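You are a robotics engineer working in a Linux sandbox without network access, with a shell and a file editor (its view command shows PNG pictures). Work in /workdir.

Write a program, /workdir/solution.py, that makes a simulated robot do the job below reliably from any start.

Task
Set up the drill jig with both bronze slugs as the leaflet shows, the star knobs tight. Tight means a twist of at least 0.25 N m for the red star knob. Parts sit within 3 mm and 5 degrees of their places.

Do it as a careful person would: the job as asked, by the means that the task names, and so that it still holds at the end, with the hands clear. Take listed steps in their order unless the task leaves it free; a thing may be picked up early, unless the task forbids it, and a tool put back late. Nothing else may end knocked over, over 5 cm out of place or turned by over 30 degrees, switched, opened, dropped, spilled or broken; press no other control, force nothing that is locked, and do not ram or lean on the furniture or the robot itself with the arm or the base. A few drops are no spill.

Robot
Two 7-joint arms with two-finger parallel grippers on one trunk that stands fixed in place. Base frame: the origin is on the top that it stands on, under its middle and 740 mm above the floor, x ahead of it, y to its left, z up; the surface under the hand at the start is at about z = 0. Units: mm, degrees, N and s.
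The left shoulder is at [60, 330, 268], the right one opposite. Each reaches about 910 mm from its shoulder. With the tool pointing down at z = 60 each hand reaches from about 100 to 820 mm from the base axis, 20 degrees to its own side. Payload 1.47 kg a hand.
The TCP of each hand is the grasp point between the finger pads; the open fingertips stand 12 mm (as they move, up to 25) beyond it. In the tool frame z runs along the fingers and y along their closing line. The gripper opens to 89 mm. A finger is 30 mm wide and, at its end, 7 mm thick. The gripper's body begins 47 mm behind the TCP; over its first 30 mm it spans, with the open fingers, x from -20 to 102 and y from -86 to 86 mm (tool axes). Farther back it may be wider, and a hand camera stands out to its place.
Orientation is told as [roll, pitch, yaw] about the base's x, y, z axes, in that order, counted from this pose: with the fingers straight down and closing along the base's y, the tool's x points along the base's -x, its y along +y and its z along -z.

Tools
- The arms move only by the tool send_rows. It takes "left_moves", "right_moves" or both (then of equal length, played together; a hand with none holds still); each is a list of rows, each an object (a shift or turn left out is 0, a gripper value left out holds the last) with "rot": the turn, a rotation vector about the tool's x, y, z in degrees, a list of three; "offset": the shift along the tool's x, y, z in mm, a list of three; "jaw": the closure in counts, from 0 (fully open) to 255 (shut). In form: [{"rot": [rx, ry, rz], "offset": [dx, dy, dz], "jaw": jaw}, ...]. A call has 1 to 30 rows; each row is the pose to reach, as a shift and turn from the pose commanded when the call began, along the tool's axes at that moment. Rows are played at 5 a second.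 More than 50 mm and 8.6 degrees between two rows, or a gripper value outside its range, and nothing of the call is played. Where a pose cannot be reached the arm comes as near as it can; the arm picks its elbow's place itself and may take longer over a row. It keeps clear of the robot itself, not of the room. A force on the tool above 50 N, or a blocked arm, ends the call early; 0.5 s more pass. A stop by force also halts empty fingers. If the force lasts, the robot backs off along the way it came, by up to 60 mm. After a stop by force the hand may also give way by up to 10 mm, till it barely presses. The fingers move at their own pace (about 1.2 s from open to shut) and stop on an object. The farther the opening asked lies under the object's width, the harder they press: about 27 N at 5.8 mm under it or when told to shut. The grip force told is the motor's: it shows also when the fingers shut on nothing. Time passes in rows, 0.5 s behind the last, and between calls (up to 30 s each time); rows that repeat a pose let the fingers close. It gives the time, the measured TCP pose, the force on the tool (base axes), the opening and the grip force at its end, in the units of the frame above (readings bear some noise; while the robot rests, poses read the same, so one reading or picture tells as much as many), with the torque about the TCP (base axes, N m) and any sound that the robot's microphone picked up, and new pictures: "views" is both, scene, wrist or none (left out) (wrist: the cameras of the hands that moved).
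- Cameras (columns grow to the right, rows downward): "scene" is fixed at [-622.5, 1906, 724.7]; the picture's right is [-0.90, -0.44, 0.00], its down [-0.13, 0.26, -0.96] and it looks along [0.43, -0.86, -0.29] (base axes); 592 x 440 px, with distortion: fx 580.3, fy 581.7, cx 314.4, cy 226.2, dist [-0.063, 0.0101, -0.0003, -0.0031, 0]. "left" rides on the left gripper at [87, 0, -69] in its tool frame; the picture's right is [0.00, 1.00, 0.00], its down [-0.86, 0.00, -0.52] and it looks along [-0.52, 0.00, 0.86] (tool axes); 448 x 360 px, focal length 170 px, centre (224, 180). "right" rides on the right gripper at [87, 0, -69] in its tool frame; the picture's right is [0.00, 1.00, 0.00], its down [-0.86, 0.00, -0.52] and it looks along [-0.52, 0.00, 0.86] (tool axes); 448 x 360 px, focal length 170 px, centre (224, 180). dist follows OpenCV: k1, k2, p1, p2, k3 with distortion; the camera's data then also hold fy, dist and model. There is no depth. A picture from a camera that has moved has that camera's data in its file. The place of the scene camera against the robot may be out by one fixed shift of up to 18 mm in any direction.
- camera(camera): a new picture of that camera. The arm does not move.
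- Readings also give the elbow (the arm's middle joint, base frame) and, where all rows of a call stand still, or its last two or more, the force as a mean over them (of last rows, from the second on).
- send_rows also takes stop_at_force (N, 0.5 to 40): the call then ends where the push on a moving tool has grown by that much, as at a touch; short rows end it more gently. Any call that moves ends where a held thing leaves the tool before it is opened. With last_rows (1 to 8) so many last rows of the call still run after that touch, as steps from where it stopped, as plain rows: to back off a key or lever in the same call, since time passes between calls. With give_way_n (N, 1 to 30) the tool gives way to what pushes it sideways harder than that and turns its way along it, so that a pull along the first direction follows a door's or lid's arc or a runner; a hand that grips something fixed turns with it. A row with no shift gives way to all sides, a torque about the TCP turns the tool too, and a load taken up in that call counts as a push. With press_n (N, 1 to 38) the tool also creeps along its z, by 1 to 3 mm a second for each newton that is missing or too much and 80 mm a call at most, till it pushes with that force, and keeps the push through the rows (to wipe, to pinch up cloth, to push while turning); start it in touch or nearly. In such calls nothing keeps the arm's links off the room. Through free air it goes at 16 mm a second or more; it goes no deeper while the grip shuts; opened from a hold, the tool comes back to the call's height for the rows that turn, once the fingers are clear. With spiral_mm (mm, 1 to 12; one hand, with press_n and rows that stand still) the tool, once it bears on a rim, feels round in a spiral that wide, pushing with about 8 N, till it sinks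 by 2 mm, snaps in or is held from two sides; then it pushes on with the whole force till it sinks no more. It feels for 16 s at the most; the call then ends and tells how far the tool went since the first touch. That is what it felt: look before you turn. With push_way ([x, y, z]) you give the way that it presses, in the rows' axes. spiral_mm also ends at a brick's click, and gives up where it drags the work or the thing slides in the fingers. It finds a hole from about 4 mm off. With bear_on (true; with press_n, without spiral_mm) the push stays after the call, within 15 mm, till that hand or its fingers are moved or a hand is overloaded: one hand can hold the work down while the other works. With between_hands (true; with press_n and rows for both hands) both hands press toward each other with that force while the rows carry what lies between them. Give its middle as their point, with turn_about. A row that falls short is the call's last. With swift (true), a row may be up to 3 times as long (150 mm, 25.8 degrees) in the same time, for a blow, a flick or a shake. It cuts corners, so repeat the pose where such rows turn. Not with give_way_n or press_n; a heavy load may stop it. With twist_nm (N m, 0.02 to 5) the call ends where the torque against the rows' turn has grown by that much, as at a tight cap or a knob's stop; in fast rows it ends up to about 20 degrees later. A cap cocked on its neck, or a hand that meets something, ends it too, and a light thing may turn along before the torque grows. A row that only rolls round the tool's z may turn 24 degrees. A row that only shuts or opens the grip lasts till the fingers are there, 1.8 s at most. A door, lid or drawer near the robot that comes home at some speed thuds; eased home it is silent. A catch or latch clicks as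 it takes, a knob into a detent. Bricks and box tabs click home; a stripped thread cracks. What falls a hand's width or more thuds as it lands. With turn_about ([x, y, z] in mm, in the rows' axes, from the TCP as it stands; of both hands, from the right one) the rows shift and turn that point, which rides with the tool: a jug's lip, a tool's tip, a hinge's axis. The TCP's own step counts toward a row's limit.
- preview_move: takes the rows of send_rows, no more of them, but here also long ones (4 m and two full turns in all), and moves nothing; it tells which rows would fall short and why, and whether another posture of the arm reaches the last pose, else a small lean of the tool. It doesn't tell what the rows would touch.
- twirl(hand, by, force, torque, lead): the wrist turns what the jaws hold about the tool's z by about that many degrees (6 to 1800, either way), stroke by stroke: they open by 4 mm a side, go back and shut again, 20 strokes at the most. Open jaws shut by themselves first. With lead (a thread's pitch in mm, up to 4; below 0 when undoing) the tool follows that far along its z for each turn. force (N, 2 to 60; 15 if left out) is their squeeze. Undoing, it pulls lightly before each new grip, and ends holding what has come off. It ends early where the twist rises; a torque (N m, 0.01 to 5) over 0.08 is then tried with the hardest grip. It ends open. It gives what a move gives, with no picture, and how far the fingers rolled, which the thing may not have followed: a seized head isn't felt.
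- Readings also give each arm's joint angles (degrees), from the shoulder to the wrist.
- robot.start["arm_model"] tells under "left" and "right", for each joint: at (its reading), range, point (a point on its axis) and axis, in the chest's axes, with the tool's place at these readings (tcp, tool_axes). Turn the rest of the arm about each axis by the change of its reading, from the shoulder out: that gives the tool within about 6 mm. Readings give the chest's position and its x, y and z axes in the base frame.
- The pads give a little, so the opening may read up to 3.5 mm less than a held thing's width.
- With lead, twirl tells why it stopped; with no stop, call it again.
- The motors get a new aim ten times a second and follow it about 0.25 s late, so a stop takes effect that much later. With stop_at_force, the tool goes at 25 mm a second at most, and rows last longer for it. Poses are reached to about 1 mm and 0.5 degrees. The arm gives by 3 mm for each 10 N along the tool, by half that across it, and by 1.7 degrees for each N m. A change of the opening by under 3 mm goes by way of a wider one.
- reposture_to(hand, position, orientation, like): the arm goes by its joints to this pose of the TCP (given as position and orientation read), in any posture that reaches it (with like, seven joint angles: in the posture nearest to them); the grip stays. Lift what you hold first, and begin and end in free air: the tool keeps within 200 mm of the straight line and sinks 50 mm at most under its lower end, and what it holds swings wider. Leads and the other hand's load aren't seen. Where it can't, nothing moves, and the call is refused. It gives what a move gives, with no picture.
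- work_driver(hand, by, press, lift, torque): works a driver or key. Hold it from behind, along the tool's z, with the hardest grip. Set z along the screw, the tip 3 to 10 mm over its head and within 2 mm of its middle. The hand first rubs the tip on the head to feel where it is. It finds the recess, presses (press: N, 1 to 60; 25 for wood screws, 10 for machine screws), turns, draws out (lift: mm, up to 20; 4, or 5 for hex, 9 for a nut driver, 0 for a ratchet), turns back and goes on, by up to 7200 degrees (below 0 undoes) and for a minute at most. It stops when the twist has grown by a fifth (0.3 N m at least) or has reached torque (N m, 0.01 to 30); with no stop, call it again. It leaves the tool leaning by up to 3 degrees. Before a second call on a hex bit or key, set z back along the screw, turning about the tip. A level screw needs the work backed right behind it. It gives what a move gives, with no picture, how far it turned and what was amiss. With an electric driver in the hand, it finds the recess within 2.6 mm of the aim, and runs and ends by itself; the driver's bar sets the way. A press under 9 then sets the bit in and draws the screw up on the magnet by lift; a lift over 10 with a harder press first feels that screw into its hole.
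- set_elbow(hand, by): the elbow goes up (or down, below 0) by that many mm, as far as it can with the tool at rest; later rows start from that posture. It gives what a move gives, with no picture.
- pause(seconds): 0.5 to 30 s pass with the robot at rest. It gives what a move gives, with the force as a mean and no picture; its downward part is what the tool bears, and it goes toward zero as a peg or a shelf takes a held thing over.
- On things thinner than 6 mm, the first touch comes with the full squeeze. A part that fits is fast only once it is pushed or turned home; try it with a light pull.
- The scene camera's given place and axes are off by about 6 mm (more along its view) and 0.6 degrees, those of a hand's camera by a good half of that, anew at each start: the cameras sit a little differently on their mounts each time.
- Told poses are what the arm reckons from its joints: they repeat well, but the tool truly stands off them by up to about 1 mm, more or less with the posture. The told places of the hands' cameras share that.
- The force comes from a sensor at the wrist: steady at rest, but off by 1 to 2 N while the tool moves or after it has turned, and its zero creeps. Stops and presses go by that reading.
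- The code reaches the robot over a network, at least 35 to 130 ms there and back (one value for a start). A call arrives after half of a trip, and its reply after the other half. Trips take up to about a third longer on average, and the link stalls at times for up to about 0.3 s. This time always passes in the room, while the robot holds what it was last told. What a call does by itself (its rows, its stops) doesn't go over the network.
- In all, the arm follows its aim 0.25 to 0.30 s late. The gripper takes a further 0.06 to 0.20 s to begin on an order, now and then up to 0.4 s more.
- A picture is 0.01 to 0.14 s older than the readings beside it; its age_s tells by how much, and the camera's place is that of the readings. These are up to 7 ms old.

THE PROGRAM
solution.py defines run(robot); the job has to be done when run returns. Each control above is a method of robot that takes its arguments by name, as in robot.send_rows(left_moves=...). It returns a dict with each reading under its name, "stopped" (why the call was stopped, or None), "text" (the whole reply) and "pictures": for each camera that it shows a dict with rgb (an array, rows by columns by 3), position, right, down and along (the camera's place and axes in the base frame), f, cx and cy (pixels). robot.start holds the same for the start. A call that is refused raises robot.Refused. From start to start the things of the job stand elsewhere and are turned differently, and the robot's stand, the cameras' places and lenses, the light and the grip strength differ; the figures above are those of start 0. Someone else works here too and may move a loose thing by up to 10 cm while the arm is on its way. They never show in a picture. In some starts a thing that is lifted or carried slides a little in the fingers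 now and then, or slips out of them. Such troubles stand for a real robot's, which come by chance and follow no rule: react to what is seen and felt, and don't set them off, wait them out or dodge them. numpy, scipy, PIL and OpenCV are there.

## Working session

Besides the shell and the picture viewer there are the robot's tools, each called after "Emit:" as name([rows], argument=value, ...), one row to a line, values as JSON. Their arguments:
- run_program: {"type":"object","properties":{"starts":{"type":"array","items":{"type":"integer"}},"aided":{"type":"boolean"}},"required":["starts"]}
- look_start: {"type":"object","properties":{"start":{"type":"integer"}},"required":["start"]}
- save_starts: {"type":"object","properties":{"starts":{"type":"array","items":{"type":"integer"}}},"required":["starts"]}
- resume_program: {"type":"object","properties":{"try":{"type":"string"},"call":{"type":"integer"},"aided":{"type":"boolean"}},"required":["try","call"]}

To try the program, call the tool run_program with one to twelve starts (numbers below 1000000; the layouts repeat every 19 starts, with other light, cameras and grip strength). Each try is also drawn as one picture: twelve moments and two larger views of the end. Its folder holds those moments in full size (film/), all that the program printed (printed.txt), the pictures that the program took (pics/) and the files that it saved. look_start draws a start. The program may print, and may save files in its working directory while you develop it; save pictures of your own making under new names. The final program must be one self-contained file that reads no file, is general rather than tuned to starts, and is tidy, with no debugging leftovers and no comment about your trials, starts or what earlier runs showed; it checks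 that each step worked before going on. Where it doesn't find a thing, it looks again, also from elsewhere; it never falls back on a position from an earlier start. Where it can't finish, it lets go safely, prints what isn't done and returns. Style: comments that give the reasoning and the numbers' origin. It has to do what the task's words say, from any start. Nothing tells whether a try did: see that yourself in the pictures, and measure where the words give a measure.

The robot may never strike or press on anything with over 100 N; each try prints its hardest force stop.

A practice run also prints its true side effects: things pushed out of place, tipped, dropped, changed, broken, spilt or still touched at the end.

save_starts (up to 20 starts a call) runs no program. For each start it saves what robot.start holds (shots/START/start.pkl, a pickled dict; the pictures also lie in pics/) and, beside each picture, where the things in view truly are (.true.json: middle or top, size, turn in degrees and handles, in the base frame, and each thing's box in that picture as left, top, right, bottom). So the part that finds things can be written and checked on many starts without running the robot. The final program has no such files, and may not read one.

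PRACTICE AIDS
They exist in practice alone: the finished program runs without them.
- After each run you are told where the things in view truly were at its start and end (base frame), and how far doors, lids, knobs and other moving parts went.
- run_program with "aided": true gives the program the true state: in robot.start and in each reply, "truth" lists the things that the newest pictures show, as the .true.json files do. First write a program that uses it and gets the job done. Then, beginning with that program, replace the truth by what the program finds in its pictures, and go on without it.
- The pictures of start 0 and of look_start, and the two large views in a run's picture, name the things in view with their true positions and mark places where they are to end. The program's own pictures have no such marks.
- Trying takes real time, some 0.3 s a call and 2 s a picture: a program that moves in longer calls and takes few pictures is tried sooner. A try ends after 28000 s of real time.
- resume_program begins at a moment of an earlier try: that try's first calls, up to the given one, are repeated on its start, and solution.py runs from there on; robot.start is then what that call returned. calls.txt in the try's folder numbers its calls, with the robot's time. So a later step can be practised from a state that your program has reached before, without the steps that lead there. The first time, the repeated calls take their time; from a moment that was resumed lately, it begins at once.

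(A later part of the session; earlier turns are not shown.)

```bash
cd /workdir; cat src/50_bench.py src/60_arm.py
```

```text
# ---------------------------------------------------------------------------- the bench

SURVEYED = np.array([(-400., -415.), (230., 415.)])     # the kit board and the bench round it
TALLEST_LOOSE = BOARD_TOP + PILLAR.height + 2           # what may stand anywhere, seen or not
TALL = 1000.
# An arm's column is 56 mm in radius, but the robot mostly keeps its hands some 15 mm off it.
BARE_COLUMN_RADIUS, COLUMN_RADIUS = 56., 72.
COLLAR_RADIUS = 61.                                     # from 36 to 84 mm up a column is this wide
PARK_HEADING = {'left': 160., 'right': -160.}           # an idle arm points back, out of the way


def clear_of_collar(points):
    """The robot keeps its hands 23 mm off a column's collar; the points are told from the column's foot."""
    beyond = np.hypot(points[..., 0], points[..., 1]) - COLLAR_RADIUS, np.abs(points[..., 2] - 60) - 24
    return np.hypot(*np.maximum(beyond, 0)) > 23


class Part:
    """A part and where it was last seen; station is set once it is home."""

    def __init__(self, shape, pose, sureness):
        self.shape, self.sureness, self.station = shape, sureness, None
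        self.setbacks = 0
        self.put(pose)

    def put(self, pose):
        either_way_up = self.shape in (SLUG, LEAF, WASHER)
        self.pose = pose @ Pose([0, 0, 0], turn([180, 0, 0])) if either_way_up and pose.axis[2] < 0 else pose


class Relief:
    """A map of heights. It has no overhangs, so a hand that is clear of it can leave straight up."""

    LOW, STEP = np.array([-800., -1200.]), 2.
    CELLS = raster(np.arange(LOW[0], 400, STEP), np.arange(LOW[1], 1200, STEP), 0)

    def __init__(self, heights, prisms):
        """prisms: (points whose hull is the footprint, height) to stand on the given heights."""
        canvas = np.zeros(self.CELLS.shape[:2], np.float32)
        for points, height in sorted(prisms, key=lambda prism: prism[1]):
            corners = np.int32(((points[:, 1::-1] - self.LOW[::-1]) / self.STEP).round())
            cv2.fillConvexPoly(canvas, cv2.convexHull(corners), float(height))
        self.grown = {0: np.maximum(np.float32(heights), canvas)}

    def under(self, points, margin):
        """The greatest height within margin of each point."""
        if margin not in self.grown:
            size = 1 + 2 * int(margin / self.STEP)
            self.grown[margin] = cv2.dilate(self.grown[0], cv2.getStructuringElement(cv2.MORPH_ELLIPSE, (size, size)))
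        cell = np.int32((points[..., :2] - self.LOW) / self.STEP + 0.5).clip(0, np.array(self.CELLS.shape[:2]) - 1)
        return self.grown[margin][cell[..., 0], cell[..., 1]]


class Bench:
    """What is known of the work area."""

    def __init__(self, jig, shoulders):
        """jig: its frame as seen from the robot's base; shoulders: by side, in the base frame."""
        self.parts, self.fixed, self.jig, self.shoulders = [], {}, jig, shoulders
        self.posts = jig.inner([ORIGIN.p, *shoulders.values()])
        self.map_obstacles(COLUMN_RADIUS)

    def map_obstacles(self, column_radius):
        x, y = Relief.CELLS[..., 0], Relief.CELLS[..., 1]
        heights = ground_height(Relief.CELLS)
        # Other people's things stand beyond the board's ends: a tub, a parcel, another leaflet.
        heights[(y > 416) & (x > -25)] = 135
        heights[(y < -440) & (x > -200)] = 85
        heights[(y < -550) & (x > 60)] = LEAFLET_TOP
        leaflet = np.minimum((x - LEAFLET_X) * np.tan(np.radians(60)), LEAFLET_TOP)
        heights = np.where((np.abs(y) < LEAFLET_HALF) & (x > LEAFLET_X), leaflet, heights)
        heights[x > LEAFLET_X + 195] = TALL                 # the wall right behind the leaflet
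        # The robot itself: the camera mast's foot, clamp and leaning pole, each arm's column, and
        # the shoulder's housing, which juts out at right angles to the parked arm.
        own = [(circle(54), 60), (rectangle(100, 32, -38), 125), (circle(30), 200), (rectangle(180, 35, -195), TALL)]
        own += [(circle(radius, *at[:2]), height) for at in self.shoulders.values()
                for radius, height in ((65, 20), (column_radius, TALL))]
        studs = [(stud.skin + at.p, STUD_TOP) for stud, at in STUDS]
        for side, idle in zip(SIDES, SIDES[::-1]):
            housing = self.shoulders[idle] + 75 * level(PARK_HEADING[idle] - np.copysign(90, PARK_HEADING[idle]))
            robot = [(self.jig.inner(raised(outline, 0)), height)
                     for outline, height in own + [(circle(55, *housing[:2]), TALL)]]
            self.fixed[side] = Relief(heights, HOLDERS + studs + robot)

    def relief(self, side, without=None):
        """Everything that stands in the way of the arm on this side."""
        prisms = []
        for part in self.parts:
            pose = part.pose if part.station is None else home_of(part.shape, part.station)
            for low, high, outline, _ in part.shape.layers if part is not without else ():
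                points = pose.outer(np.vstack([raised(outline, low), raised(outline, high)]))
                prisms.append((points, points[:, 2].max()))
        return Relief(self.fixed[side].grown[0], prisms)

    def loose(self, shape):
        return sorted((part for part in self.parts if part.shape is shape and part.station is None),
                      key=lambda part: (part.setbacks // 3, -part.sureness))

    def placed(self, shape):
        return {part.station: part for part in self.parts if part.shape is shape and part.station is not None}

    def built(self):
        """The shapes that stand on the jig, with their poses."""
        parts = [(part.shape, part.pose) for part in self.parts if part.station is not None]
        return [(BASE, Pose([0, 0, BASE_TOP - BASE.height / 2]))] + STUDS + parts

    def exposed(self):
        """The parts on the jig that no later part holds down."""
        return [part for part in self.parts if part.station is not None
                and part.station not in self.placed(HELD_DOWN_BY.get(part.shape))]

    def free_stations(self, shape, point):
        """The stations that still lack this shape, the nearest first."""
        return sorted(set(STATIONS) - set(self.placed(shape)), key=lambda y: abs(y - point[1]))

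    def station_of(self, part, above=0.):
        """The free station at which the part is home, or at most so far above that; or None."""
        return next((station for station in self.free_stations(part.shape, part.pose.p)
                     if is_home(part.shape, part.pose, station, above)), None)

    def ground(self, points):
        """The height of what a loose part would lie on at these points."""
        heights = ground_height(points)
        for leaf in self.placed(LEAF).values():
            heights[(np.abs(points - leaf.pose.p)[..., :2] < [55, 14]).all(-1)] = leaf.pose.p[2] + LEAF.height / 2
        return heights

    def taken(self, point):
        """Whether no loose part can be here."""
        return bool((point[0] > LEAFLET_X and abs(point[1]) < LEAFLET_HALF) or point[0] > LEAFLET_X + 190
                    or np.linalg.norm((self.posts - point)[:, :2], axis=1).min() < 58)

    def knows(self, fit):
        """Whether what was seen is one of the known parts."""
        return any(np.linalg.norm((part.pose.p - fit.pose.p)[:2]) < 18 if part.shape is fit.shape
                   else np.linalg.norm(part.pose.p - fit.pose.p) < 10 and part.sureness > fit.sureness
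                   for part in self.parts)


# ---------------------------------------------------------------------------- the arms

MARGINS = (2, 4, 8, 12)                 # mm of room round the hand, from just enough to plenty
CRUISE_HEIGHTS = (0, 120, 140, 165, 200, 250, 320)      # from as low as the ends are to above the leaflet
OPEN = 89.
TOUCH = 4.                              # N, twice what the wrist's sensor may be off in motion
STILL = {'offset': [0, 0, 0]}
TOUCHED = 'changed by as much as was asked'     # how the robot tells that stop_at_force ended a call


def stacked(poses):
    return np.array([pose.p for pose in poses]), np.array([pose.R for pose in poses])


class Chain:
    """An arm's kinematics in a given frame, for many postures at once."""

    def __init__(self, start, side, frame):
        model, to_frame = start['arm_model'][side], frame.inverse()
        chest = to_frame @ Pose(start['chest position'], np.transpose(start['chest axes']))
        self.points, self.axes = chest.outer(model['point']), unit(np.array(model['axis']) @ chest.R.T)
        self.tool = to_frame @ Pose(start[side + '_position'], tool_axes(start[side + '_orientation']))
        self.at, self.ahead = np.array(model['at']), heading(chest.R[:, 0])
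        # Keep off the joints' ends, off the stretched elbow and off the folded wrist.
        self.limits = np.array(model['range']) + [4, -4]
        self.limits[3, 0], self.limits[5] = 35, (-60, 140)

    def forward(self, q):
        """The tool's positions and axes, and the joints' points and axes."""
        R, t, points, axes = np.tile(np.eye(3), (len(q), 1, 1)), np.zeros((len(q), 3)), [], []
        for i in range(7):
            points.append(R @ self.points[i] + t)
            axes.append(R @ self.axes[i])
            step = turn(axes[-1] * (q[:, i, None] - self.at[i]))
            R, t = step @ R, np.einsum('nij,nj->ni', step, t - points[-1]) + points[-1]
        return R @ self.tool.p + t, R @ self.tool.R, np.stack(points, 1), np.stack(axes, 1)

    def solve(self, poses, near=None):
        """The postures for these poses and which of them exist: elbow up, or like the one given."""
        p, R = stacked(poses)
        if near is None:
            wrist = heading(p - 200 * R[:, :, 2] - self.points[0])
            q, sense = np.tile([0., 10, 0, 120, 0, 50, 0], (len(p), 1)), np.sign(self.axes[0, 2])
            q[:, 0] = sense * (wrist - self.ahead)
            q[:, 6] = sense * (270 - heading(R[:, :, 1]) + wrist)
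        else:
            q = np.tile(near, (len(p), 1))
        free = [0, 1, 3, 4, 5, 6]
        for _ in range(25):
            at, tool, points, axes = self.forward(q)
            miss = np.hstack([p - at, 200 * np.radians(turn_of(R @ tool.transpose(0, 2, 1)))])
            J = np.concatenate([np.cross(axes, at[:, None] - points), 200 * axes], 2)[:, free]
            step = np.degrees(np.linalg.solve(J @ J.transpose(0, 2, 1) + 100 * np.eye(6), J @ miss[..., None])[..., 0])
            q[:, free] += step / np.maximum(1, np.abs(step).max(1, keepdims=True) / 25)
            if np.abs(step).max() < 0.05:
                break
        q = (q + 180) % 360 - 180
        within = ((q > self.limits[:, 0]) & (q < self.limits[:, 1])).all(1)
        return q, (np.linalg.norm(miss, axis=1) < 1) & (within | (near is not None))

    def wrist_is_clear(self, q, relief):
        """Checks the wrist's housing and the forearm, as balls of 50 mm, against the relief."""
        _, _, points, axes = self.forward(q)
        wrist, forearm = points[:, 5], unit(points[:, 3] - points[:, 5])
        balls = np.stack([wrist - 35 * axes[:, 5], wrist + 35 * axes[:, 5]]
                         + [wrist + up * forearm for up in (90, 180, 270, 350)], 1)
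        # The elbow's limit keeps them off the arm's own column.
        at_own_column = np.linalg.norm((balls - self.points[0])[..., :2], axis=-1) < COLUMN_RADIUS + 56
        return ((balls[..., 2] - 60 > relief.under(balls, 50)) | at_own_column).all(1)


class Unreachable(Trouble):
    """The arm can't go that way; nothing was touched."""


class Arm:
    """One arm. Its poses are in the jig's frame as this arm reckons it."""

    def __init__(self, robot, side):
        self.robot, self.side, self.reading = robot, side, robot.start
        self.mount, self.tint = ORIGIN, None
        self.load = None                # the part that it holds,
        self.held = None                # that part's pose in the tool's frame,
        self.held_width = None          # and the opening at which it was gripped
        self.missed = []                # poses that the robot turned out not to reach
        self.set_frame(ORIGIN)
        # A camera's told pose is off by a shift that doesn't turn with the hand. So it is read only
        # once, calibrated in the tool's frame, and from then on follows from the tool's pose.
        told = robot.start['pictures'][side]
        axes = Rotation.from_matrix(np.column_stack([told['right'], told['down'], told['along']])).as_matrix()
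        self.eye = self.pose.inverse() @ Pose(told['position'], axes)

    def set_frame(self, frame):
        self.frame, self.chain = frame, Chain(self.robot.start, self.side, frame)
        self.shoulder = self.chain.points[0] * [1, 1, 0]
        self.columns = np.array([Chain(self.robot.start, side, frame).points[0] for side in SIDES]) * [1, 1, 0]

    @property
    def pose(self):
        return self.frame.inverse() @ Pose(self.reading[self.side + '_position'],
                                           tool_axes(self.reading[self.side + '_orientation']))

    @property
    def width(self):
        return self.reading[self.side + '_gripper_width']

    @property
    def joints(self):
        return np.array(self.reading[self.side + '_joint angles'], float)

    def skin(self):
        points = hand_points(self.width, self.width)
        return np.vstack([points, self.held.outer(self.load.shape.skin)]) if self.load else points

    def view(self, in_hand=False):
        """The last reading's picture, in the jig's frame with the load masked out, or in the tool's frame."""
        load = self.held.outer(1.1 * self.load.shape.skin) if self.load and not in_hand else ()
        view = View(self.reading['pictures'][self.side], ORIGIN if in_hand else self.pose, self.width,
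                    self.eye, self.mount, load)
        if self.tint is not None:
            view.sort_colours(self.tint)
        return view

    def look(self):
        self.rows([STILL], views='wrist')       # a still row gives the picture along with the tool's pose
        return self.view()

    def call(self, control, **arguments):
        """Runs one of the robot's controls and returns why it stopped early, or None."""
        try:
            self.reading = getattr(self.robot, control)(**arguments)
        except self.robot.Refused as refusal:
            raise Unreachable(f'the robot refused: {refusal}') from None
        stopped = self.reading['stopped']
        if self.load and stopped and TOUCHED not in stopped:
            self.reading = self.robot.pause(seconds=1)      # fingers that have lost their part need a moment to shut
        if self.load and self.width < self.held_width - 5:
            part, self.load = self.load, None
            below = (self.pose @ self.held).p
            part.put(Pose([*below[:2], ground_height(below) + part.shape.height / 2]))
            raise Trouble(f'the {part.shape.name} slipped out of the fingers')
        return stopped

    def rows(self, rows, **options):
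        return self.call('send_rows', **{self.side + '_moves': rows}, **options)

    def grip(self, width):
        """Opens to this width, or shuts with the full squeeze for 0."""
        if abs(width - self.width) > 1:
            self.rows([{'jaw': jaw_for(width)}] * 2)

    def release(self, width):
        self.load = None
        self.grip(width)

    def follow(self, poses, touch=None):
        """Takes the tool through these poses. With touch (N) it stops at a touch and returns True."""
        for first in range(0, len(poses), 20):      # 20 rows turn by under 180 degrees
            start, stretch = self.pose, poses[first:first + 20]
            rows = [{'offset': start.inner(pose.p).tolist(), 'rot': turn_of(start.R.T @ pose.R).tolist()}
                    for pose in stretch + stretch[-1:]]
            stopped = self.rows(rows, **{'stop_at_force': touch} if touch else {})
            if 'short by' in self.reading['text'] and np.linalg.norm(self.pose.step_to(stretch[-1])) > 4:
                self.missed.append(poses[-1])
                raise Unreachable('the arm fell short')
            if stopped and TOUCHED in stopped:
                return True
            if stopped:
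                raise Trouble(f'the arm was stopped: {stopped}')
        return False

    def line(self, *goals, touch=None, pace=40):
        poses = [self.pose]
        for goal in goals:
            start, step = poses[-1], poses[-1].step_to(goal)
            count = int(max(np.linalg.norm(step[:3]) / pace, np.linalg.norm(step[3:]) / 8)) + 1
            poses += [start.nudged(step * (k + 1) / count) for k in range(count)]
        return self.follow(poses[1:], touch)

    def room(self, poses, skin, relief):
        """For each pose the widest margin that the hand has (0 if it can't be there), and the posture."""
        p, R = stacked(poses)
        points = np.float32(p)[:, None] + np.float32(skin) @ np.float32(R).transpose(0, 2, 1)
        room, q, clear = np.zeros(len(p)), np.zeros((len(p), 7)), np.arange(len(p))
        for margin in MARGINS:
            clear = clear[(points[clear, :, 2] > relief.under(points[clear], margin) - 0.2).all(1)]
            room[clear] = margin
        for column in self.columns:
            near = np.flatnonzero((room > 0) & (np.linalg.norm(p - column, axis=1) < 250))
            room[near] *= clear_of_collar(points[near] - column).all(1)
        for pose in self.missed:
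            room[(np.linalg.norm((p - pose.p)[:, :2], axis=1) < 30) & ((R * pose.R).sum((1, 2)) > 2.9)] = 0
        clear = np.flatnonzero(room)
        if len(clear):
            q[clear], exists = self.chain.solve([poses[i] for i in clear])
            room[clear] *= exists & self.chain.wrist_is_clear(q[clear], relief)
        return room, q

    def spoke(self, point):
        """The level way from the nearest column to a point."""
        return min((point - self.columns) * [1, 1, 0], key=np.linalg.norm)

    def approach(self, pick):
        """Where the last stretch to a grip begins: above it, as nearly as the pads' planes allow.

        Beside a column it also lies farther out, so that the fingertips slip in under the collar.
        """
        spoke, closing = self.spoke(pick.p), pick.R[:, 1]
        way = UP + unit(spoke) * (np.linalg.norm(spoke) < 130)
        return pick.shifted(30 * (way - closing * (closing @ way)))

    def overhead(self, p, R, skin, relief, margin):
        """How far the tool would have to rise at these poses to pass safely over everything."""
        points = p[..., None, :] + skin @ np.swapaxes(R, -1, -2)
        return (np.maximum(relief.under(points, margin), TALLEST_LOOSE) + 8 - points[..., 2]).max(-1)

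    def safely_over(self, pose, skin, relief):
        """The pose, raised as far as needed; beside a wall or a column a slim margin has to do."""
        rises = [self.overhead(pose.p, pose.R, skin, relief, margin) for margin in (12, 2, 0)]
        return pose.shifted(UP * max(next((rise for rise in rises if rise < 300), 100), 0))

    def route(self, start, goal, skin, relief):
        """Postures on a clear way between two poses, the lowest and most direct that there is.

        The way is straight between postures, which keeps the wrist's roll off its ends. Where a
        column or the wall is in the way, the hand first comes out toward the jig, pointing down.
        """
        def lifted(pose, near):
            """The pose at each height, or as high as the arm gets it, with its posture."""
            poses = [pose.at_height(max(pose.p[2], height)) for height in CRUISE_HEIGHTS]
            q, exists = self.chain.solve(poses, near)
            if not exists[0]:
                raise Unreachable('the pose is out of reach')
            return [(poses[k], q[k]) for k in np.maximum.accumulate(np.arange(len(q)) * exists)]

        front = self.downward(self.shoulder - 330 * unit(self.shoulder) + CRUISE_HEIGHTS[2] * UP, 0)
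        levels = list(zip(lifted(start, self.joints), lifted(goal, None), lifted(front, None)))
        for margin, detours, stops in itertools.product((10, 2), ([], [1], [0], [0, 1]), levels):
            (first, last, _), (*ends, out) = zip(*stops)
            q = [ends[0]] + [np.r_[(out[0] + ends[k][0]) / 2, out[1:6], ends[k][6]] for k in detours] + [ends[1]]
            q = np.vstack([np.linspace(a, b, 2 + int(np.abs(b - a).max() / 2.5)) for a, b in zip(q, q[1:])])
            p, R = self.chain.forward(q)[:2]
            if self.overhead(p, R, skin, relief, margin).max() < 5 and self.chain.wrist_is_clear(q, relief).all():
                return first, q, last
        raise Unreachable('no clear way was found')

    def swing(self, q, end):
        """Goes along these postures by the joints, which also keeps the elbow where it belongs."""
        # The robot wants each stretch near a straight line, so the shoulder turns 45 degrees at most.
        progress = np.cumsum(np.abs(np.diff(q, axis=0, prepend=q[:1])) @ [1, 1, 0, 0.5, 0, 0, 0]) // 45
        corners = np.flatnonzero((np.diff(progress) > 0) | (np.abs(np.diff(q, axis=0)).max(1) == 0))
        for i in [*corners[corners < len(q) - 3], len(q) - 1]:
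            pose = self.frame @ (end if i == len(q) - 1 else Pose(*(x[0] for x in self.chain.forward(q[i:i + 1])[:2])))
            stopped = self.call('reposture_to', hand=self.side, position=pose.p.tolist(),
                                orientation=orientation_of(pose.R).tolist(), like=q[i].tolist())
            if stopped:
                raise Trouble(f'the arm was stopped: {stopped}')

    def glide(self, q, end):
        """Goes along these postures by rows, gently enough to carry a part."""
        poses, way = [self.pose], [Pose(p, R) for p, R in zip(*self.chain.forward(q)[:2])][1:-1] + [end]
        for here, ahead in zip(way, way[1:]):
            step = poses[-1].step_to(ahead)
            if np.linalg.norm(step[:3]) > 38 or np.linalg.norm(step[3:]) > 7.9:
                poses.append(here)
        self.line(*poses[1:], end)

    def draw_back(self):
        """Moves a little toward the jig and so away from the columns, where the robot bars many moves."""
        way = self.pose.p * [1, 1, 0]
        if np.linalg.norm(way) > 220:
            with contextlib.suppress(Unreachable):
                self.line(self.pose.shifted(-35 * unit(way)), touch=TOUCH)

    def travel(self, goal, relief):
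        """Goes to the goal, or to the lowest safe place straight above it."""
        skin = self.skin()
        goal = self.safely_over(goal, skin, relief)
        usual, other = (self.glide, self.swing) if self.load else (self.swing, self.glide)
        for move in (usual, other, usual):
            try:
                first, q, last = self.route(self.safely_over(self.pose, skin, relief), goal, skin, relief)
                if first.p[2] > self.pose.p[2] + 1:
                    self.line(first)
                move(q, last)
                if last.p[2] > goal.p[2] + 1:
                    self.line(goal)
                return
            except Unreachable as trouble:
                reason = trouble
                if relief.under(self.pose.outer(skin), 30).max() == TALL:
                    self.draw_back()
        self.missed.append(goal)
        raise reason

    def rise(self, relief):
        for _ in range(3):
            with contextlib.suppress(Unreachable):
                return self.line(self.safely_over(self.pose, self.skin(), relief))
            self.draw_back()
        raise Unreachable('the hand could not be raised')

    def downward(self, point, roll):
        """The tool pointing down at this point; at roll 0 its camera is on the far side from the shoulder."""
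        return Pose(point, turn((heading(point - self.shoulder) + 180 + roll) * UP) @ TOOL_DOWN)

    def park(self, relief):
        goal = self.downward(self.shoulder + 450 * level(self.chain.ahead + PARK_HEADING[self.side]) + 300 * UP, 0)
        if np.linalg.norm(self.pose.p - goal.p) > 20:
            self.travel(goal, relief)
```

```bash
cd /workdir; cat src/30_view.py src/40_find.py src/45_check.py
```

```text
# ---------------------------------------------------------------------------- pictures

# Each material's mean and spread of log red/green, log blue/green and log brightness, counted from
# the kit board's. Measured in hand-camera pictures; so counted, they hold under any colour cast.
TINTS = {'board': ((0, 0, 0), (0.04, 0.025, 0.25)),
         'bench': ((0.28, -0.19, 0.33), (0.025, 0.02, 0.3)),
         'pale': ((0.22, -0.09, 0.3), (0.035, 0.035, 0.45)),
         'black': ((0.17, 0.03, -1.1), (0.1, 0.07, 0.45)),
         'blue': ((-0.12, 0.35, 0), (0.12, 0.08, 0.5)),
         'bronze': ((0.56, -0.48, -0.3), (0.1, 0.11, 0.55)),
         'brass': ((0.32, -0.48, 0.25), (0.05, 0.12, 0.35)),
         'red': ((1.08, -0.1, -0.2), (0.25, 0.07, 0.5))}


def tints(rgb):
    red, green, blue = np.moveaxis(np.log(rgb + 8), -1, 0)
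    return np.stack([red - green, blue - green, (red + green + blue) / 3], -1)


def sample(image, pixels):
    pixels = np.asarray(pixels, np.float32)
    grid = pixels.reshape(-1, 1, 2) if pixels.ndim == 2 else pixels.reshape(len(pixels), -1, 2)
    found = cv2.remap(image, grid, None, cv2.INTER_LINEAR, borderMode=cv2.BORDER_REPLICATE)
    return found.reshape(pixels.shape[:-1] + image.shape[2:])


class View:
    """One picture of a hand camera, with the hand's pose and opening."""

    def __init__(self, picture, hand, width, eye, mount, load=()):
        """eye: the camera's told pose in the tool's frame; load: points of a held part, to be masked out."""
        self.rgb = np.asarray(picture['rgb'], np.float32)
        self.f, self.centre = picture['f'], np.array([picture['cx'], picture['cy']])
        self.hand, self.told, self.width, self.load = hand, hand @ eye, width, load
        self.colours = self.ridges = None
        self.remount(mount)

    def remount(self, mount):
        """Applies the camera's calibration and masks the gripper out of the picture."""
        self.camera = self.told @ mount
        self.clear = np.ones(self.rgb.shape[:2], np.float32)
        tip = tip_reach(self.width)
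        for side in (-1, 1):
            for pair in zip(FINGER_PROFILE, FINGER_PROFILE[1:]):
                self.mask([(x, side * (self.width / 2 + y), tip + 1 - back) for back, thick in pair
                           for y in (0, thick + 2) for x in (-FINGER_HALF, FINGER_HALF + 1)])
        if len(self.load):
            self.mask(self.load)
        self.clear[305:] = 0            # the gripper's body fills the picture from this row on

    def mask(self, tool_points):
        hull = cv2.convexHull(np.int32(self.project(self.hand.outer(tool_points)).round()))
        cv2.fillConvexPoly(self.clear, hull, 0)

    def project(self, points):
        q = self.camera.inner(points)
        return self.centre + self.f * q[..., :2] / np.maximum(q[..., 2:], 1.)

    def on_plane(self, pixels, z):
        """Where the rays through these pixels meet the level z."""
        flat = (np.asarray(pixels) - self.centre) / self.f
        rays = np.concatenate([flat, np.ones_like(flat[..., :1])], -1) @ self.camera.R.T
        return self.camera.p + rays * (z - self.camera.p[2]) / np.minimum(rays[..., 2:], -1e-3)

    def shows(self, points, border=4):
        """Which points are in the picture and not behind the gripper."""
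        pixels, local = self.project(points), self.hand.inner(points)
        inside = ((pixels > border) & (pixels < np.array(self.clear.shape[::-1]) - border - 1)).all(-1)
        between = (np.abs(local[..., 1]) < self.width / 2 - 0.5) & (pixels[..., 1] < 305)
        return inside & (between | (sample(self.clear, pixels) > 0.99))

    def sort_colours(self, board_tint):
        """Works out, for each pixel, how likely it is to show each material, and an edge."""
        tint = tints(cv2.GaussianBlur(self.rgb, (0, 0), 0.7)) - board_tint
        # The exposure changes from picture to picture; the board and the bench tell by how much.
        levels = [tint[(np.abs(tint[..., :2] - TINTS[ground][0][:2]) < 0.04).all(-1) & (self.clear > 0), 2]
                  - TINTS[ground][0][2] for ground in ('board', 'bench')]
        tint[..., 2] -= np.median(np.concatenate(levels + [[0.]]))
        odds = {name: (1 + (((tint - np.float32(mean)) / np.float32(spread)) ** 2).sum(-1) / 6) ** -4.5
                / np.prod(spread) for name, (mean, spread) in TINTS.items()}
        total = sum(odds.values())
        self.colours = {name: np.float32(odds[name] / total) for name in odds}
        for metal in ('bronze', 'brass'):       # glare washes a metal's colour out
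            self.colours[metal] = np.maximum(self.colours[metal], np.float32(0.5) * (self.rgb[..., 0] > 245))
        # Each pixel's edge as a vector at twice its angle, so that both senses of a step look alike.
        layers = np.dstack([self.rgb * 150 / (50 + cv2.blur(self.rgb.mean(2), (7, 7)))[..., None],
                            40 * (self.colours['board'] + self.colours['bench'])])
        right, down = (cv2.Sobel(layers, cv2.CV_32F, *way) / 4 for way in ((1, 0), (0, 1)))
        doubled = np.dstack([(right ** 2 - down ** 2).sum(2), 2 * (right * down).sum(2)])
        strength = np.sqrt((right ** 2 + down ** 2).sum(2))
        self.ridges = cv2.GaussianBlur(np.float32(unit(doubled) * edge_weight(strength / 1.5)[..., None]), (0, 0), 0.6)

    def mm_per_pixel(self, point):
        return self.camera.inner(point)[2] / self.f

    def find_edges(self, points, tangents, reach):
        """Looks across each expected edge for the strongest step in colour within reach pixels.

        Returns the step's offset in pixels, its strength, and the offset's gradient by the point.
        """
        pixels = self.project(points)
        along = unit(self.project(points + 0.5 * tangents) - pixels)
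        across = along[:, ::-1] * [1, -1]
        s = np.arange(-reach - 1, reach + 1.01, 0.5)
        line = pixels[:, None] + s[:, None] * across[:, None]
        profile = sum(sample(self.rgb, line + k * along[:, None]) for k in (-0.8, 0, 0.8)) / 3
        # Steps count relative to the brightness, so that dark parts and shadows yield edges too.
        step = np.linalg.norm(profile[:, 2:] - profile[:, :-2], axis=2)
        step *= 150 / (50 + profile.mean((1, 2)))[:, None]
        peak = (step[:, 1:-1] >= step[:, 2:]) & (step[:, 1:-1] >= step[:, :-2])
        merit = peak * np.minimum(step[:, 1:-1], 30 + step[:, 1:-1] / 2) * np.exp(-0.5 * (s[2:-2] / reach) ** 2)
        rows, best = np.arange(len(points)), merit.argmax(1)
        a, b, c = (step[rows, best + k] for k in range(3))
        offset = s[best + 2] + 0.5 * np.clip(0.5 * (a - c) / np.minimum(a - 2 * b + c, -1e-6), -1, 1)
        lean = -np.sum(across * (pixels - self.centre), 1) / self.f
        gradient = np.column_stack([across, lean]) @ self.camera.R.T
        return offset, b * peak[rows, best], gradient * self.f / self.camera.inner(points)[:, 2:]


def edge_weight(strength):
    """0 for a step within the pictures' grain, 1 for a clear edge."""
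    return np.clip((strength - 6) / 18, 0, 1)


def edge_support(offset, strength):
    return edge_weight(strength) * np.exp(-0.5 * (offset / 0.7) ** 2)


def robust_step(J, offset, weight, reach, stiffness, pull):
    """Least squares for J step = offset, deaf to strays, with springs that ask for step = pull."""
    step = np.zeros(J.shape[1])
    for _ in range(4):
        w = weight / (1 + ((offset - J @ step) / max(0.45, reach / 3)) ** 2) ** 2
        step = np.linalg.solve(J.T @ (w[:, None] * J) + stiffness, J.T @ (w * offset) + stiffness @ pull)
    return step


def in_sight(view, points, others):
    """Which points show in the view past the others, which are shapes with their poses."""
    seen = view.shows(points)
    for other, at in others:
        seen &= ~other.hides(at.inner(points), at.inner(view.camera.p))
    return seen


def seen_edges(view, shape, pose, others=()):
    edges = shape.edges(pose.inner(view.camera.p))
    return edges[in_sight(view, pose.outer(edges[:, :3]), others)]


class Fit:
    """A shape's pose, and how well the pictures bear out its edges there."""

    def __init__(self, shape, pose, support):
        self.shape, self.pose = shape, pose
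        self.support = support.sum() / max(len(support), 20)
        # Chance alone supports about a third of any outline; what exceeds that is explained.
        self.explained = (support - 0.33).sum()


def fit_pose(shape, pose, views, spread, reaches=(3, 2, 1.5, 1.5), expected=None, others=()):
    """Moves a shape until its edges lie on the pictures' edges.

    spread: how far each of x, y, z and the three turns may plausibly be from the expected pose.
    others: shapes with their poses that may stand in the way.
    """
    expected, stiffness = expected or pose, np.diag(1 / np.array(spread, float) ** 2)
    support, seen_at = np.zeros(0), None
    for reach in reaches:
        if seen_at is None or np.linalg.norm(seen_at.step_to(pose)) > 3:
            seen_at, edges = pose, [seen_edges(view, shape, pose, others) for view in views]
        rows = []
        for view, local in zip(views, edges):
            if len(local):
                points = pose.outer(local[:, :3])
                offset, strength, gradient = view.find_edges(points, local[:, 3:] @ pose.R.T, reach)
                rows.append(np.column_stack([gradient, np.radians(np.cross(points - pose.p, gradient)),
                                             offset, strength]))
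        if not rows:
            break
        rows = np.vstack(rows)
        J, offset, strength = rows[:, :6], rows[:, 6], rows[:, 7]
        step = robust_step(J, offset, edge_weight(strength), reach, stiffness, pose.step_to(expected))
        pose, support = pose.nudged(step), edge_support(offset - J @ step, strength)
    return Fit(shape, pose, support)


def slide_onto_edges(shape, pose, views, shifts, others=()):
    """The pose moved by the one of these shifts that meets most edges, and how many it meets."""
    met = np.zeros(len(shifts))
    for view in views:
        local = seen_edges(view, shape, pose, others)[::2]
        if len(local):
            points = pose.outer(local[:, :3])
            u, v = unit(view.project(points + 0.5 * local[:, 3:] @ pose.R.T) - view.project(points)).T
            ridges = sample(view.ridges, view.project(points + shifts[:, None]))
            met += (ridges * np.column_stack([v ** 2 - u ** 2, -2 * u * v])).sum((1, 2)) - 0.25 * len(local)
    return pose.shifted(shifts[met.argmax()]), met.max()


def label_poses(view):
    """The jig's frame as each yellow blob of the label's size would have it."""
    red, green, blue = np.moveaxis(cv2.GaussianBlur(view.rgb, (0, 0), 0.8), -1, 0)
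    yellow = (green - blue > 0.3 * green + 10) & (green > 0.72 * red) & (red > 0.85 * green)
    yellow = cv2.morphologyEx(np.uint8(yellow & (view.clear > 0)), cv2.MORPH_CLOSE, np.ones((3, 3)))
    poses = []
    for outline in cv2.findContours(yellow, cv2.RETR_EXTERNAL, cv2.CHAIN_APPROX_NONE)[0]:
        points = view.on_plane(outline[:, 0], BASE_TOP)
        middle, size, yaw = cv2.minAreaRect(np.float32(points[:, :2]))
        if view.mm_per_pixel(points[0]) < 4 and (np.abs(np.sort(size) - LABEL_SIZE) < [9, 11]).all():
            yaw = (yaw + 90 * (size[0] > size[1]) + 90) % 180 - 90      # the label faces the robot
            poses.append(Pose([*middle, 0] - LABEL_X * level(yaw), turn(yaw * UP)))
    return poses


def fit_jig(views, jig, mount, reaches, calibrated=False):
    """Fits the jig's frame, and the camera's mount unless it is known, to the base's edges."""
    # The jig lies flat on the bench; a hand camera is some 4 mm and 0.4 degrees off its told pose.
    usual, mount_spread = (mount, [1e-3] * 6) if calibrated else (ORIGIN, [4] * 3 + [0.4] * 3)
    stiffness = np.diag(1 / np.array([50, 50, 0.3, 0.03, 0.03, 20] + mount_spread) ** 2)
    support = 0.
    for reach in reaches:
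        rows = []
        for view in views:
            view.remount(mount)
            points, tangents = jig.outer(BASE_EDGES[:, :3]), BASE_EDGES[:, 3:] @ jig.R.T
            seen = view.shows(points)
            if seen.sum() < 60:
                continue
            points = points[seen]
            offset, strength, gradient = view.find_edges(points, tangents[seen], reach)
            rows.append(np.column_stack([
                gradient, np.radians(np.cross(points - jig.p, gradient)), -gradient @ view.told.R,
                -np.radians(np.cross(points - view.camera.p, gradient)) @ view.told.R, offset, strength]))
        if not rows:
            break
        rows = np.vstack(rows)
        J, offset, strength = rows[:, :12], rows[:, 12], rows[:, 13]
        pull = np.concatenate([jig.step_to(jig.flattened()), mount.step_to(usual)])
        # Neighbouring samples share their errors, so five of them count as one.
        step = robust_step(J, offset, edge_weight(strength) / 5, reach, stiffness, pull)
        jig, mount = jig.nudged(step[:6]), mount.nudged(step[6:])
        support = edge_support(offset - J @ step, strength).mean()
    for view in views:
        view.remount(mount)
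    return jig.flattened(), mount, support


def find_jig(views):
    """The jig's frame from uncalibrated views, or None."""
    best, found = 0.45, None
    for view in views:
        for guess in label_poses(view):
            for yaw in (0, -5, 5):
                start = Pose(guess.outer([LABEL_X, 0, 0]), turn(yaw * UP) @ guess.R) @ Pose([-LABEL_X, 0, 0])
                jig, _, support = fit_jig([view], start, ORIGIN, (4, 3, 2, 1.5))
                view.remount(ORIGIN)
                if support > best:
                    best, found = support, jig
    return found


def calibrate(views, jig):
    """The jig's frame and the camera's mount from views taken all round the jig.

    A shift of the camera turns with the hand while the jig stays, which tells the two apart.
    The label's middles give a first estimate, near enough for the edges to lock on.
    """
    J, offsets, label = [], [], jig.outer([LABEL_X, 0, BASE_TOP])
    for view in views:
        for pose in label_poses(view):
            seen = pose.outer([LABEL_X, 0, BASE_TOP])
            if np.linalg.norm(seen - label) < 35:
                ray = seen - view.camera.p
                slide = (np.eye(3) - np.outer(ray, UP) / ray[2])[:2]
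                J.append(np.hstack([np.eye(2), -slide @ view.told.R]))
                offsets.append((seen - label)[:2])
    if len(J) < 2:
        return jig, ORIGIN, 0.
    J, offsets = np.vstack(J), np.concatenate(offsets)
    step = np.linalg.solve(J.T @ J + np.diag([0, 0, 0.04, 0.04, 0.04]), J.T @ offsets)
    return fit_jig(views, jig.shifted([*step[:2], 0]), Pose(step[2:]), (5, 4, 3, 2, 1.5, 1.5, 1.5))


def board_tint(views, jig):
    """The board's colour in these views; the median ignores whatever lies on it."""
    points = jig.outer([[x, y, BOARD_TOP] for x in range(-180, 110, 10) for y in range(-250, 251, 10)
                        if x < -85 or abs(y) > 120])
    return np.median(np.vstack([tints(sample(view.rgb, view.project(points)))[view.shows(points)]
                                for view in views]), 0)


# ---------------------------------------------------------------------------- finding parts

CELL = 2.5                              # mm, the grid that is searched


def tipped(tilt, step, headings=360):
    return [turn(h * UP) @ turn([tilt, 0, 0]) for h in range(0, headings, step)]


# The ways in which each part can come to rest. A knob that tips lies on its hub and two lobes,
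# and a guide on its head alone or on its head and its shank.
RESTS = {PILLAR: [tipped(0, 360), tipped(90, 15)],
         RING: [tipped(0, 360), tipped(180, 360), tipped(90, 20)],
         SLUG: [tipped(0, 360), tipped(90, 20, 180)],
         LEAF: [tipped(0, 10), tipped(90, 10)],
         GUIDE: [tipped(0, 360), tipped(180, 360), tipped(90, 24), tipped(69, 24)],
         WASHER: [tipped(0, 360)],
         KNOB: [tipped(0, 20, 60), tipped(180, 20, 60), tipped(57, 24)]}


def widest_level(shape, R):
    """How far above its origin a shape that is turned by R shows its widest, topmost section."""
    if abs(R[2, 2]) < 0.9:
        return 0.
    return (shape.widest[:, None] * UP @ R[2]).max() - 0.5


def section_filter(shape, R):
    """Answers 1 to the shape's widest section, and less where its colour goes on round it."""
    cells = int((shape.reach + 12) / CELL)
    axis = CELL * np.arange(-cells, cells + 1)
    inside = ndimage.binary_fill_holes(shape.contains(raster(axis, axis, widest_level(shape, R)) @ R))
    gap = ndimage.distance_transform_edt(~inside) * CELL
    around = (gap > 3) & (gap < 10)
    return np.float32(inside / inside.sum() - 0.6 * around / around.sum())


def colour_map(views, material, points):
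    """How surely the views agree that this material fills these points; near views count most."""
    total, weights = 0., 0.
    for view in views:
        distance = np.linalg.norm(points - view.camera.p, axis=-1)
        weight = view.shows(points) * np.clip((480 - distance) / 280, 0, 1) ** 2
        total, weights = total + weight * sample(view.colours[material], view.project(points)), weights + weight
    return np.float32(total / np.maximum(weights, 0.15))


def guesses(shape, views, cells, hints):
    """At each hint and each patch of the shape's colour: how well that suits, and the likely poses."""
    answers = []
    for rest in RESTS[shape]:
        height = shape.lowest(rest[0]) + widest_level(shape, rest[0])
        colour = colour_map(views, shape.material, cells + height * UP)
        answers += [cv2.filter2D(colour, -1, section_filter(shape, R), borderType=cv2.BORDER_CONSTANT) for R in rest]
    best, turns = np.max(answers, 0), sum(RESTS[shape], [])
    peaks = (best > 0.22) & (best == ndimage.maximum_filter(best, 1 + 2 * int(0.7 * shape.radius / CELL)))
    if shape.material == 'pale':
        peaks &= (np.abs(cells[..., :2]) > [75, 110]).any(-1)       # the jig's base is pale all over
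    spots = [np.unravel_index(np.linalg.norm(cells[..., :2] - hint[:2], axis=-1).argmin(), best.shape) for hint in hints]
    for i, j in spots + sorted(map(tuple, np.argwhere(peaks)), key=lambda peak: -best[peak]):
        near = np.array([answer[max(i - 2, 0):i + 3, max(j - 2, 0):j + 3].max() for answer in answers])
        yield cells[i, j], max(near.max(), 0.3), [Pose(cells[i, j] + shape.lowest(R) * UP, R)
                                                  for R, suits in zip(turns, near) if suits >= near.max() - 0.3]


def nearest_views(views, point, count):
    views = [view for view in views if view.shows(point[None], 12)[0] and view.camera.inner(point)[2] > 30]
    return sorted(views, key=lambda view: np.linalg.norm(view.camera.p - point))[:count]


def level_fits(shape, poses, views):
    """Fits of the shape on level ground, from the poses that meet most edges within 13 mm."""
    shifts = raster(*[np.arange(-13, 13.1, 1.3)] * 2, 0).reshape(-1, 3)
    slid = sorted((slide_onto_edges(shape, pose, views, shifts) for pose in poses), key=lambda each: -each[1])
    return [fit_pose(shape, pose, views, [3, 3, 0.4, 0.3, 0.3, 20], (3, 2, 1.5)) for pose, _ in slid[:4]]


def leaning_fit(level_fit, views):
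    """Lets the part lean on an edge or a holder, if that explains clearly more."""
    shape, best = level_fit.shape, level_fit
    leans = [np.zeros(3)] + [13 * level(h) for h in range(0, 360, 90) if level_fit.support < 0.8]
    for lean, spin in itertools.product(leans, (0, 180) if shape is LEAF else (0,)):
        start = Pose(level_fit.pose.p + 3 * UP, turn(lean) @ turn(spin * UP) @ level_fit.pose.R)
        fit = fit_pose(shape, start, views, [5, 5, 3, 8, 8, 20], (5, 3, 2, 1.5, 1.5))
        if clearly_better(fit, level_fit) and fit.explained > best.explained:
            best = fit
    return best


def has_lookalike(shape, pose):
    """Whether the kit itself has something here that could pass for this part."""
    x, y, _ = pose.p
    return {PILLAR: pose.tilt > 45 and abs(x + 181) < 12 and abs(y) < 70,           # the board's label
            GUIDE: np.linalg.norm(NESTS[:, :2] - (x, y), axis=1).min() < 6,
            WASHER: abs(x - LABEL_X) < 12 and abs(y) < 28}.get(shape, False)


def find_parts(shape, views, low, high, bench, hints=()):
    """The loose parts of this shape between two corners, the surest first; hints are always tried."""
    cells = raster(np.arange(low[0], high[0], CELL), np.arange(low[1], high[1], CELL), 0)
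    cells[..., 2] = bench.ground(cells)
    for peg in PEGS if shape is WASHER else ():
        cells[np.linalg.norm(cells[..., :2] - peg[:2], axis=-1) < 18, 2] = peg[2]
    if not views:
        return []
    found = []
    free = (guess for guess in guesses(shape, views, cells, hints) if not bench.taken(guess[0]))
    for _, colour, poses in itertools.islice(free, len(hints) + 12):
        near = nearest_views(views, poses[0].p, 4)
        if not near:
            continue
        fits = sorted(level_fits(shape, poses, near), key=lambda fit: -fit.explained)
        if len(near) > 1 and fits[0].support > 0.3:
            fits += [leaning_fit(fit, near) for fit in fits[:2] if fit.explained >= 0.6 * fits[0].explained]
        fit = max(fits, key=lambda each: each.explained)
        fit.colour = colour
        fit.sureness = fit.support * np.sqrt(colour) * (0.65 if has_lookalike(shape, fit.pose) else 1)
        if not bench.taken(fit.pose.p):
            found.append(fit)
    found.sort(key=lambda fit: -fit.sureness)
    return [fit for i, fit in enumerate(found)
            if all(np.linalg.norm(fit.pose.p - other.pose.p) > min(shape.radius + 6, 25) for other in found[:i])]


# ---------------------------------------------------------------------------- checking parts

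def clearly_better(fit, other):
    """A fit with more freedom always explains a little more, so it has to win by a margin."""
    return fit.explained > other.explained + 0.15 * abs(other.explained) + 5


def fit_at_home(shape, pose, views, others):
    """Fits a part that should be in its hole or on its stud, at whatever height it has come to."""
    # A guide has its leaf's play on top of its own; it takes two views to tell that from a rise.
    play = (-1.5, 0, 1.5) if shape is GUIDE and len(views) > 1 else (0,)
    shifts = np.array(list(itertools.product(play, play, np.arange(-1.4, ENTRY[shape] + 4, 0.7))))
    starts = [slide_onto_edges(shape, pose @ Pose([0, 0, 0], turn(spin * UP)), views, shifts, others)
              for spin in (range(0, 60, 10) if shape is KNOB else (0,))]
    start = max(starts, key=lambda each: each[1])[0]
    fit = fit_pose(shape, start, views, [0.6, 0.6, 2, 0.5, 0.5, 5], (2, 1.5, 1.5), others=others)
    # The jig is full of edges that could pass for a part's, so its top has to have the right colour too.
    fit.colour = top_colour(shape, fit.pose, views, others)
    fit.sureness = fit.support * (1 if shape.material == 'pale' else min(1, fit.colour / 0.5))
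    return fit


def top_colour(shape, pose, views, others):
    """How well the colour of what shows of a standing part's top suits its material."""
    span = np.arange(-shape.radius, shape.radius, 2)
    points = raster(span, span, shape.height / 2).reshape(-1, 3)
    points, suits = pose.outer(points[shape.contains(points - 0.1 * UP, -1.2)]), [[0.]]
    for view in views:
        seen = points[in_sight(view, points, others)]
        suits += [sample(view.colours[shape.material], view.project(seen))] if len(seen) else []
    return np.concatenate(suits).mean()


def fit_in_hand(shape, held, view):
    """Fits a held part in the tool's frame. The pads centre it, but it may have slid between them.

    One camera can't tell how far along its line of sight a small part is. So it is taken to swing
    about the pads' hold and to slide along its axis; only the long leaf shows a shift across too.
    """
    spin = 3 if shape is KNOB else 0.5
    best = firm = fit_pose(shape, held, [view], [0.6, 0.3, 0.5, 0.3, 0.5, spin], (2, 1.5, 1.5))
    pivot = UP * (tip_reach(view.width) + held.p[2] - shape.widest[1]) / 2
    for swung in (0, -7, 7, -15, 15):
        R = turn([0, swung, 0])
        # The pads hold a slug along half its height, so it swings only once it has slid.
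        slides = np.arange(4 if swung and shape is SLUG else -4, 25, 0.7)
        shifts = raster(np.arange(-12, 12.1) if shape is LEAF else [0.], slides, 0).reshape(-1, 3)[:, [0, 2, 1]]
        start = slide_onto_edges(shape, Pose(pivot + R @ (held.p - pivot), R @ held.R), [view], shifts @ R.T)[0]
        spread = [2 if shape is LEAF else 0.2, 0.3, 4, 0.3, 0.5 if shape is SLUG else 2, spin]
        fit = fit_pose(shape, start, [view], spread, (2, 1.5, 1.5))
        if clearly_better(fit, best) and np.linalg.norm(firm.pose.step_to(fit.pose) / [1, 1, 1, 2, 2, 9]) > 2:
            best = fit
    return best


def sight_home(shape, station, view, mount, bench):
    """A part's home as the picture shows it, which takes out the arm's error in this posture."""
    jig, _, support = fit_jig([view], ORIGIN, mount, (3, 2, 1.5, 1.5), calibrated=True)
    jig = jig if support > 0.3 and np.linalg.norm(jig.p) < 5 else ORIGIN
    home = jig @ home_of(shape, station)
    # A slug goes into a ring and a guide into a leaf, and those have some play themselves.
    holder = {SLUG: RING, GUIDE: LEAF}.get(shape)
    if holder:
        expected = jig @ home_of(holder, station)
        others = [(other, pose) for other, pose in bench.built() if other is not holder]
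        fit = fit_pose(holder, expected, [view], [0.7, 0.7, 0.1, 0.05, 0.05, 1], (2, 1.5, 1.5), others=others)
        if fit.support > 0.45:
            return Pose(fit.pose.outer(expected.inner(home.p)), home.R)
    return home
```

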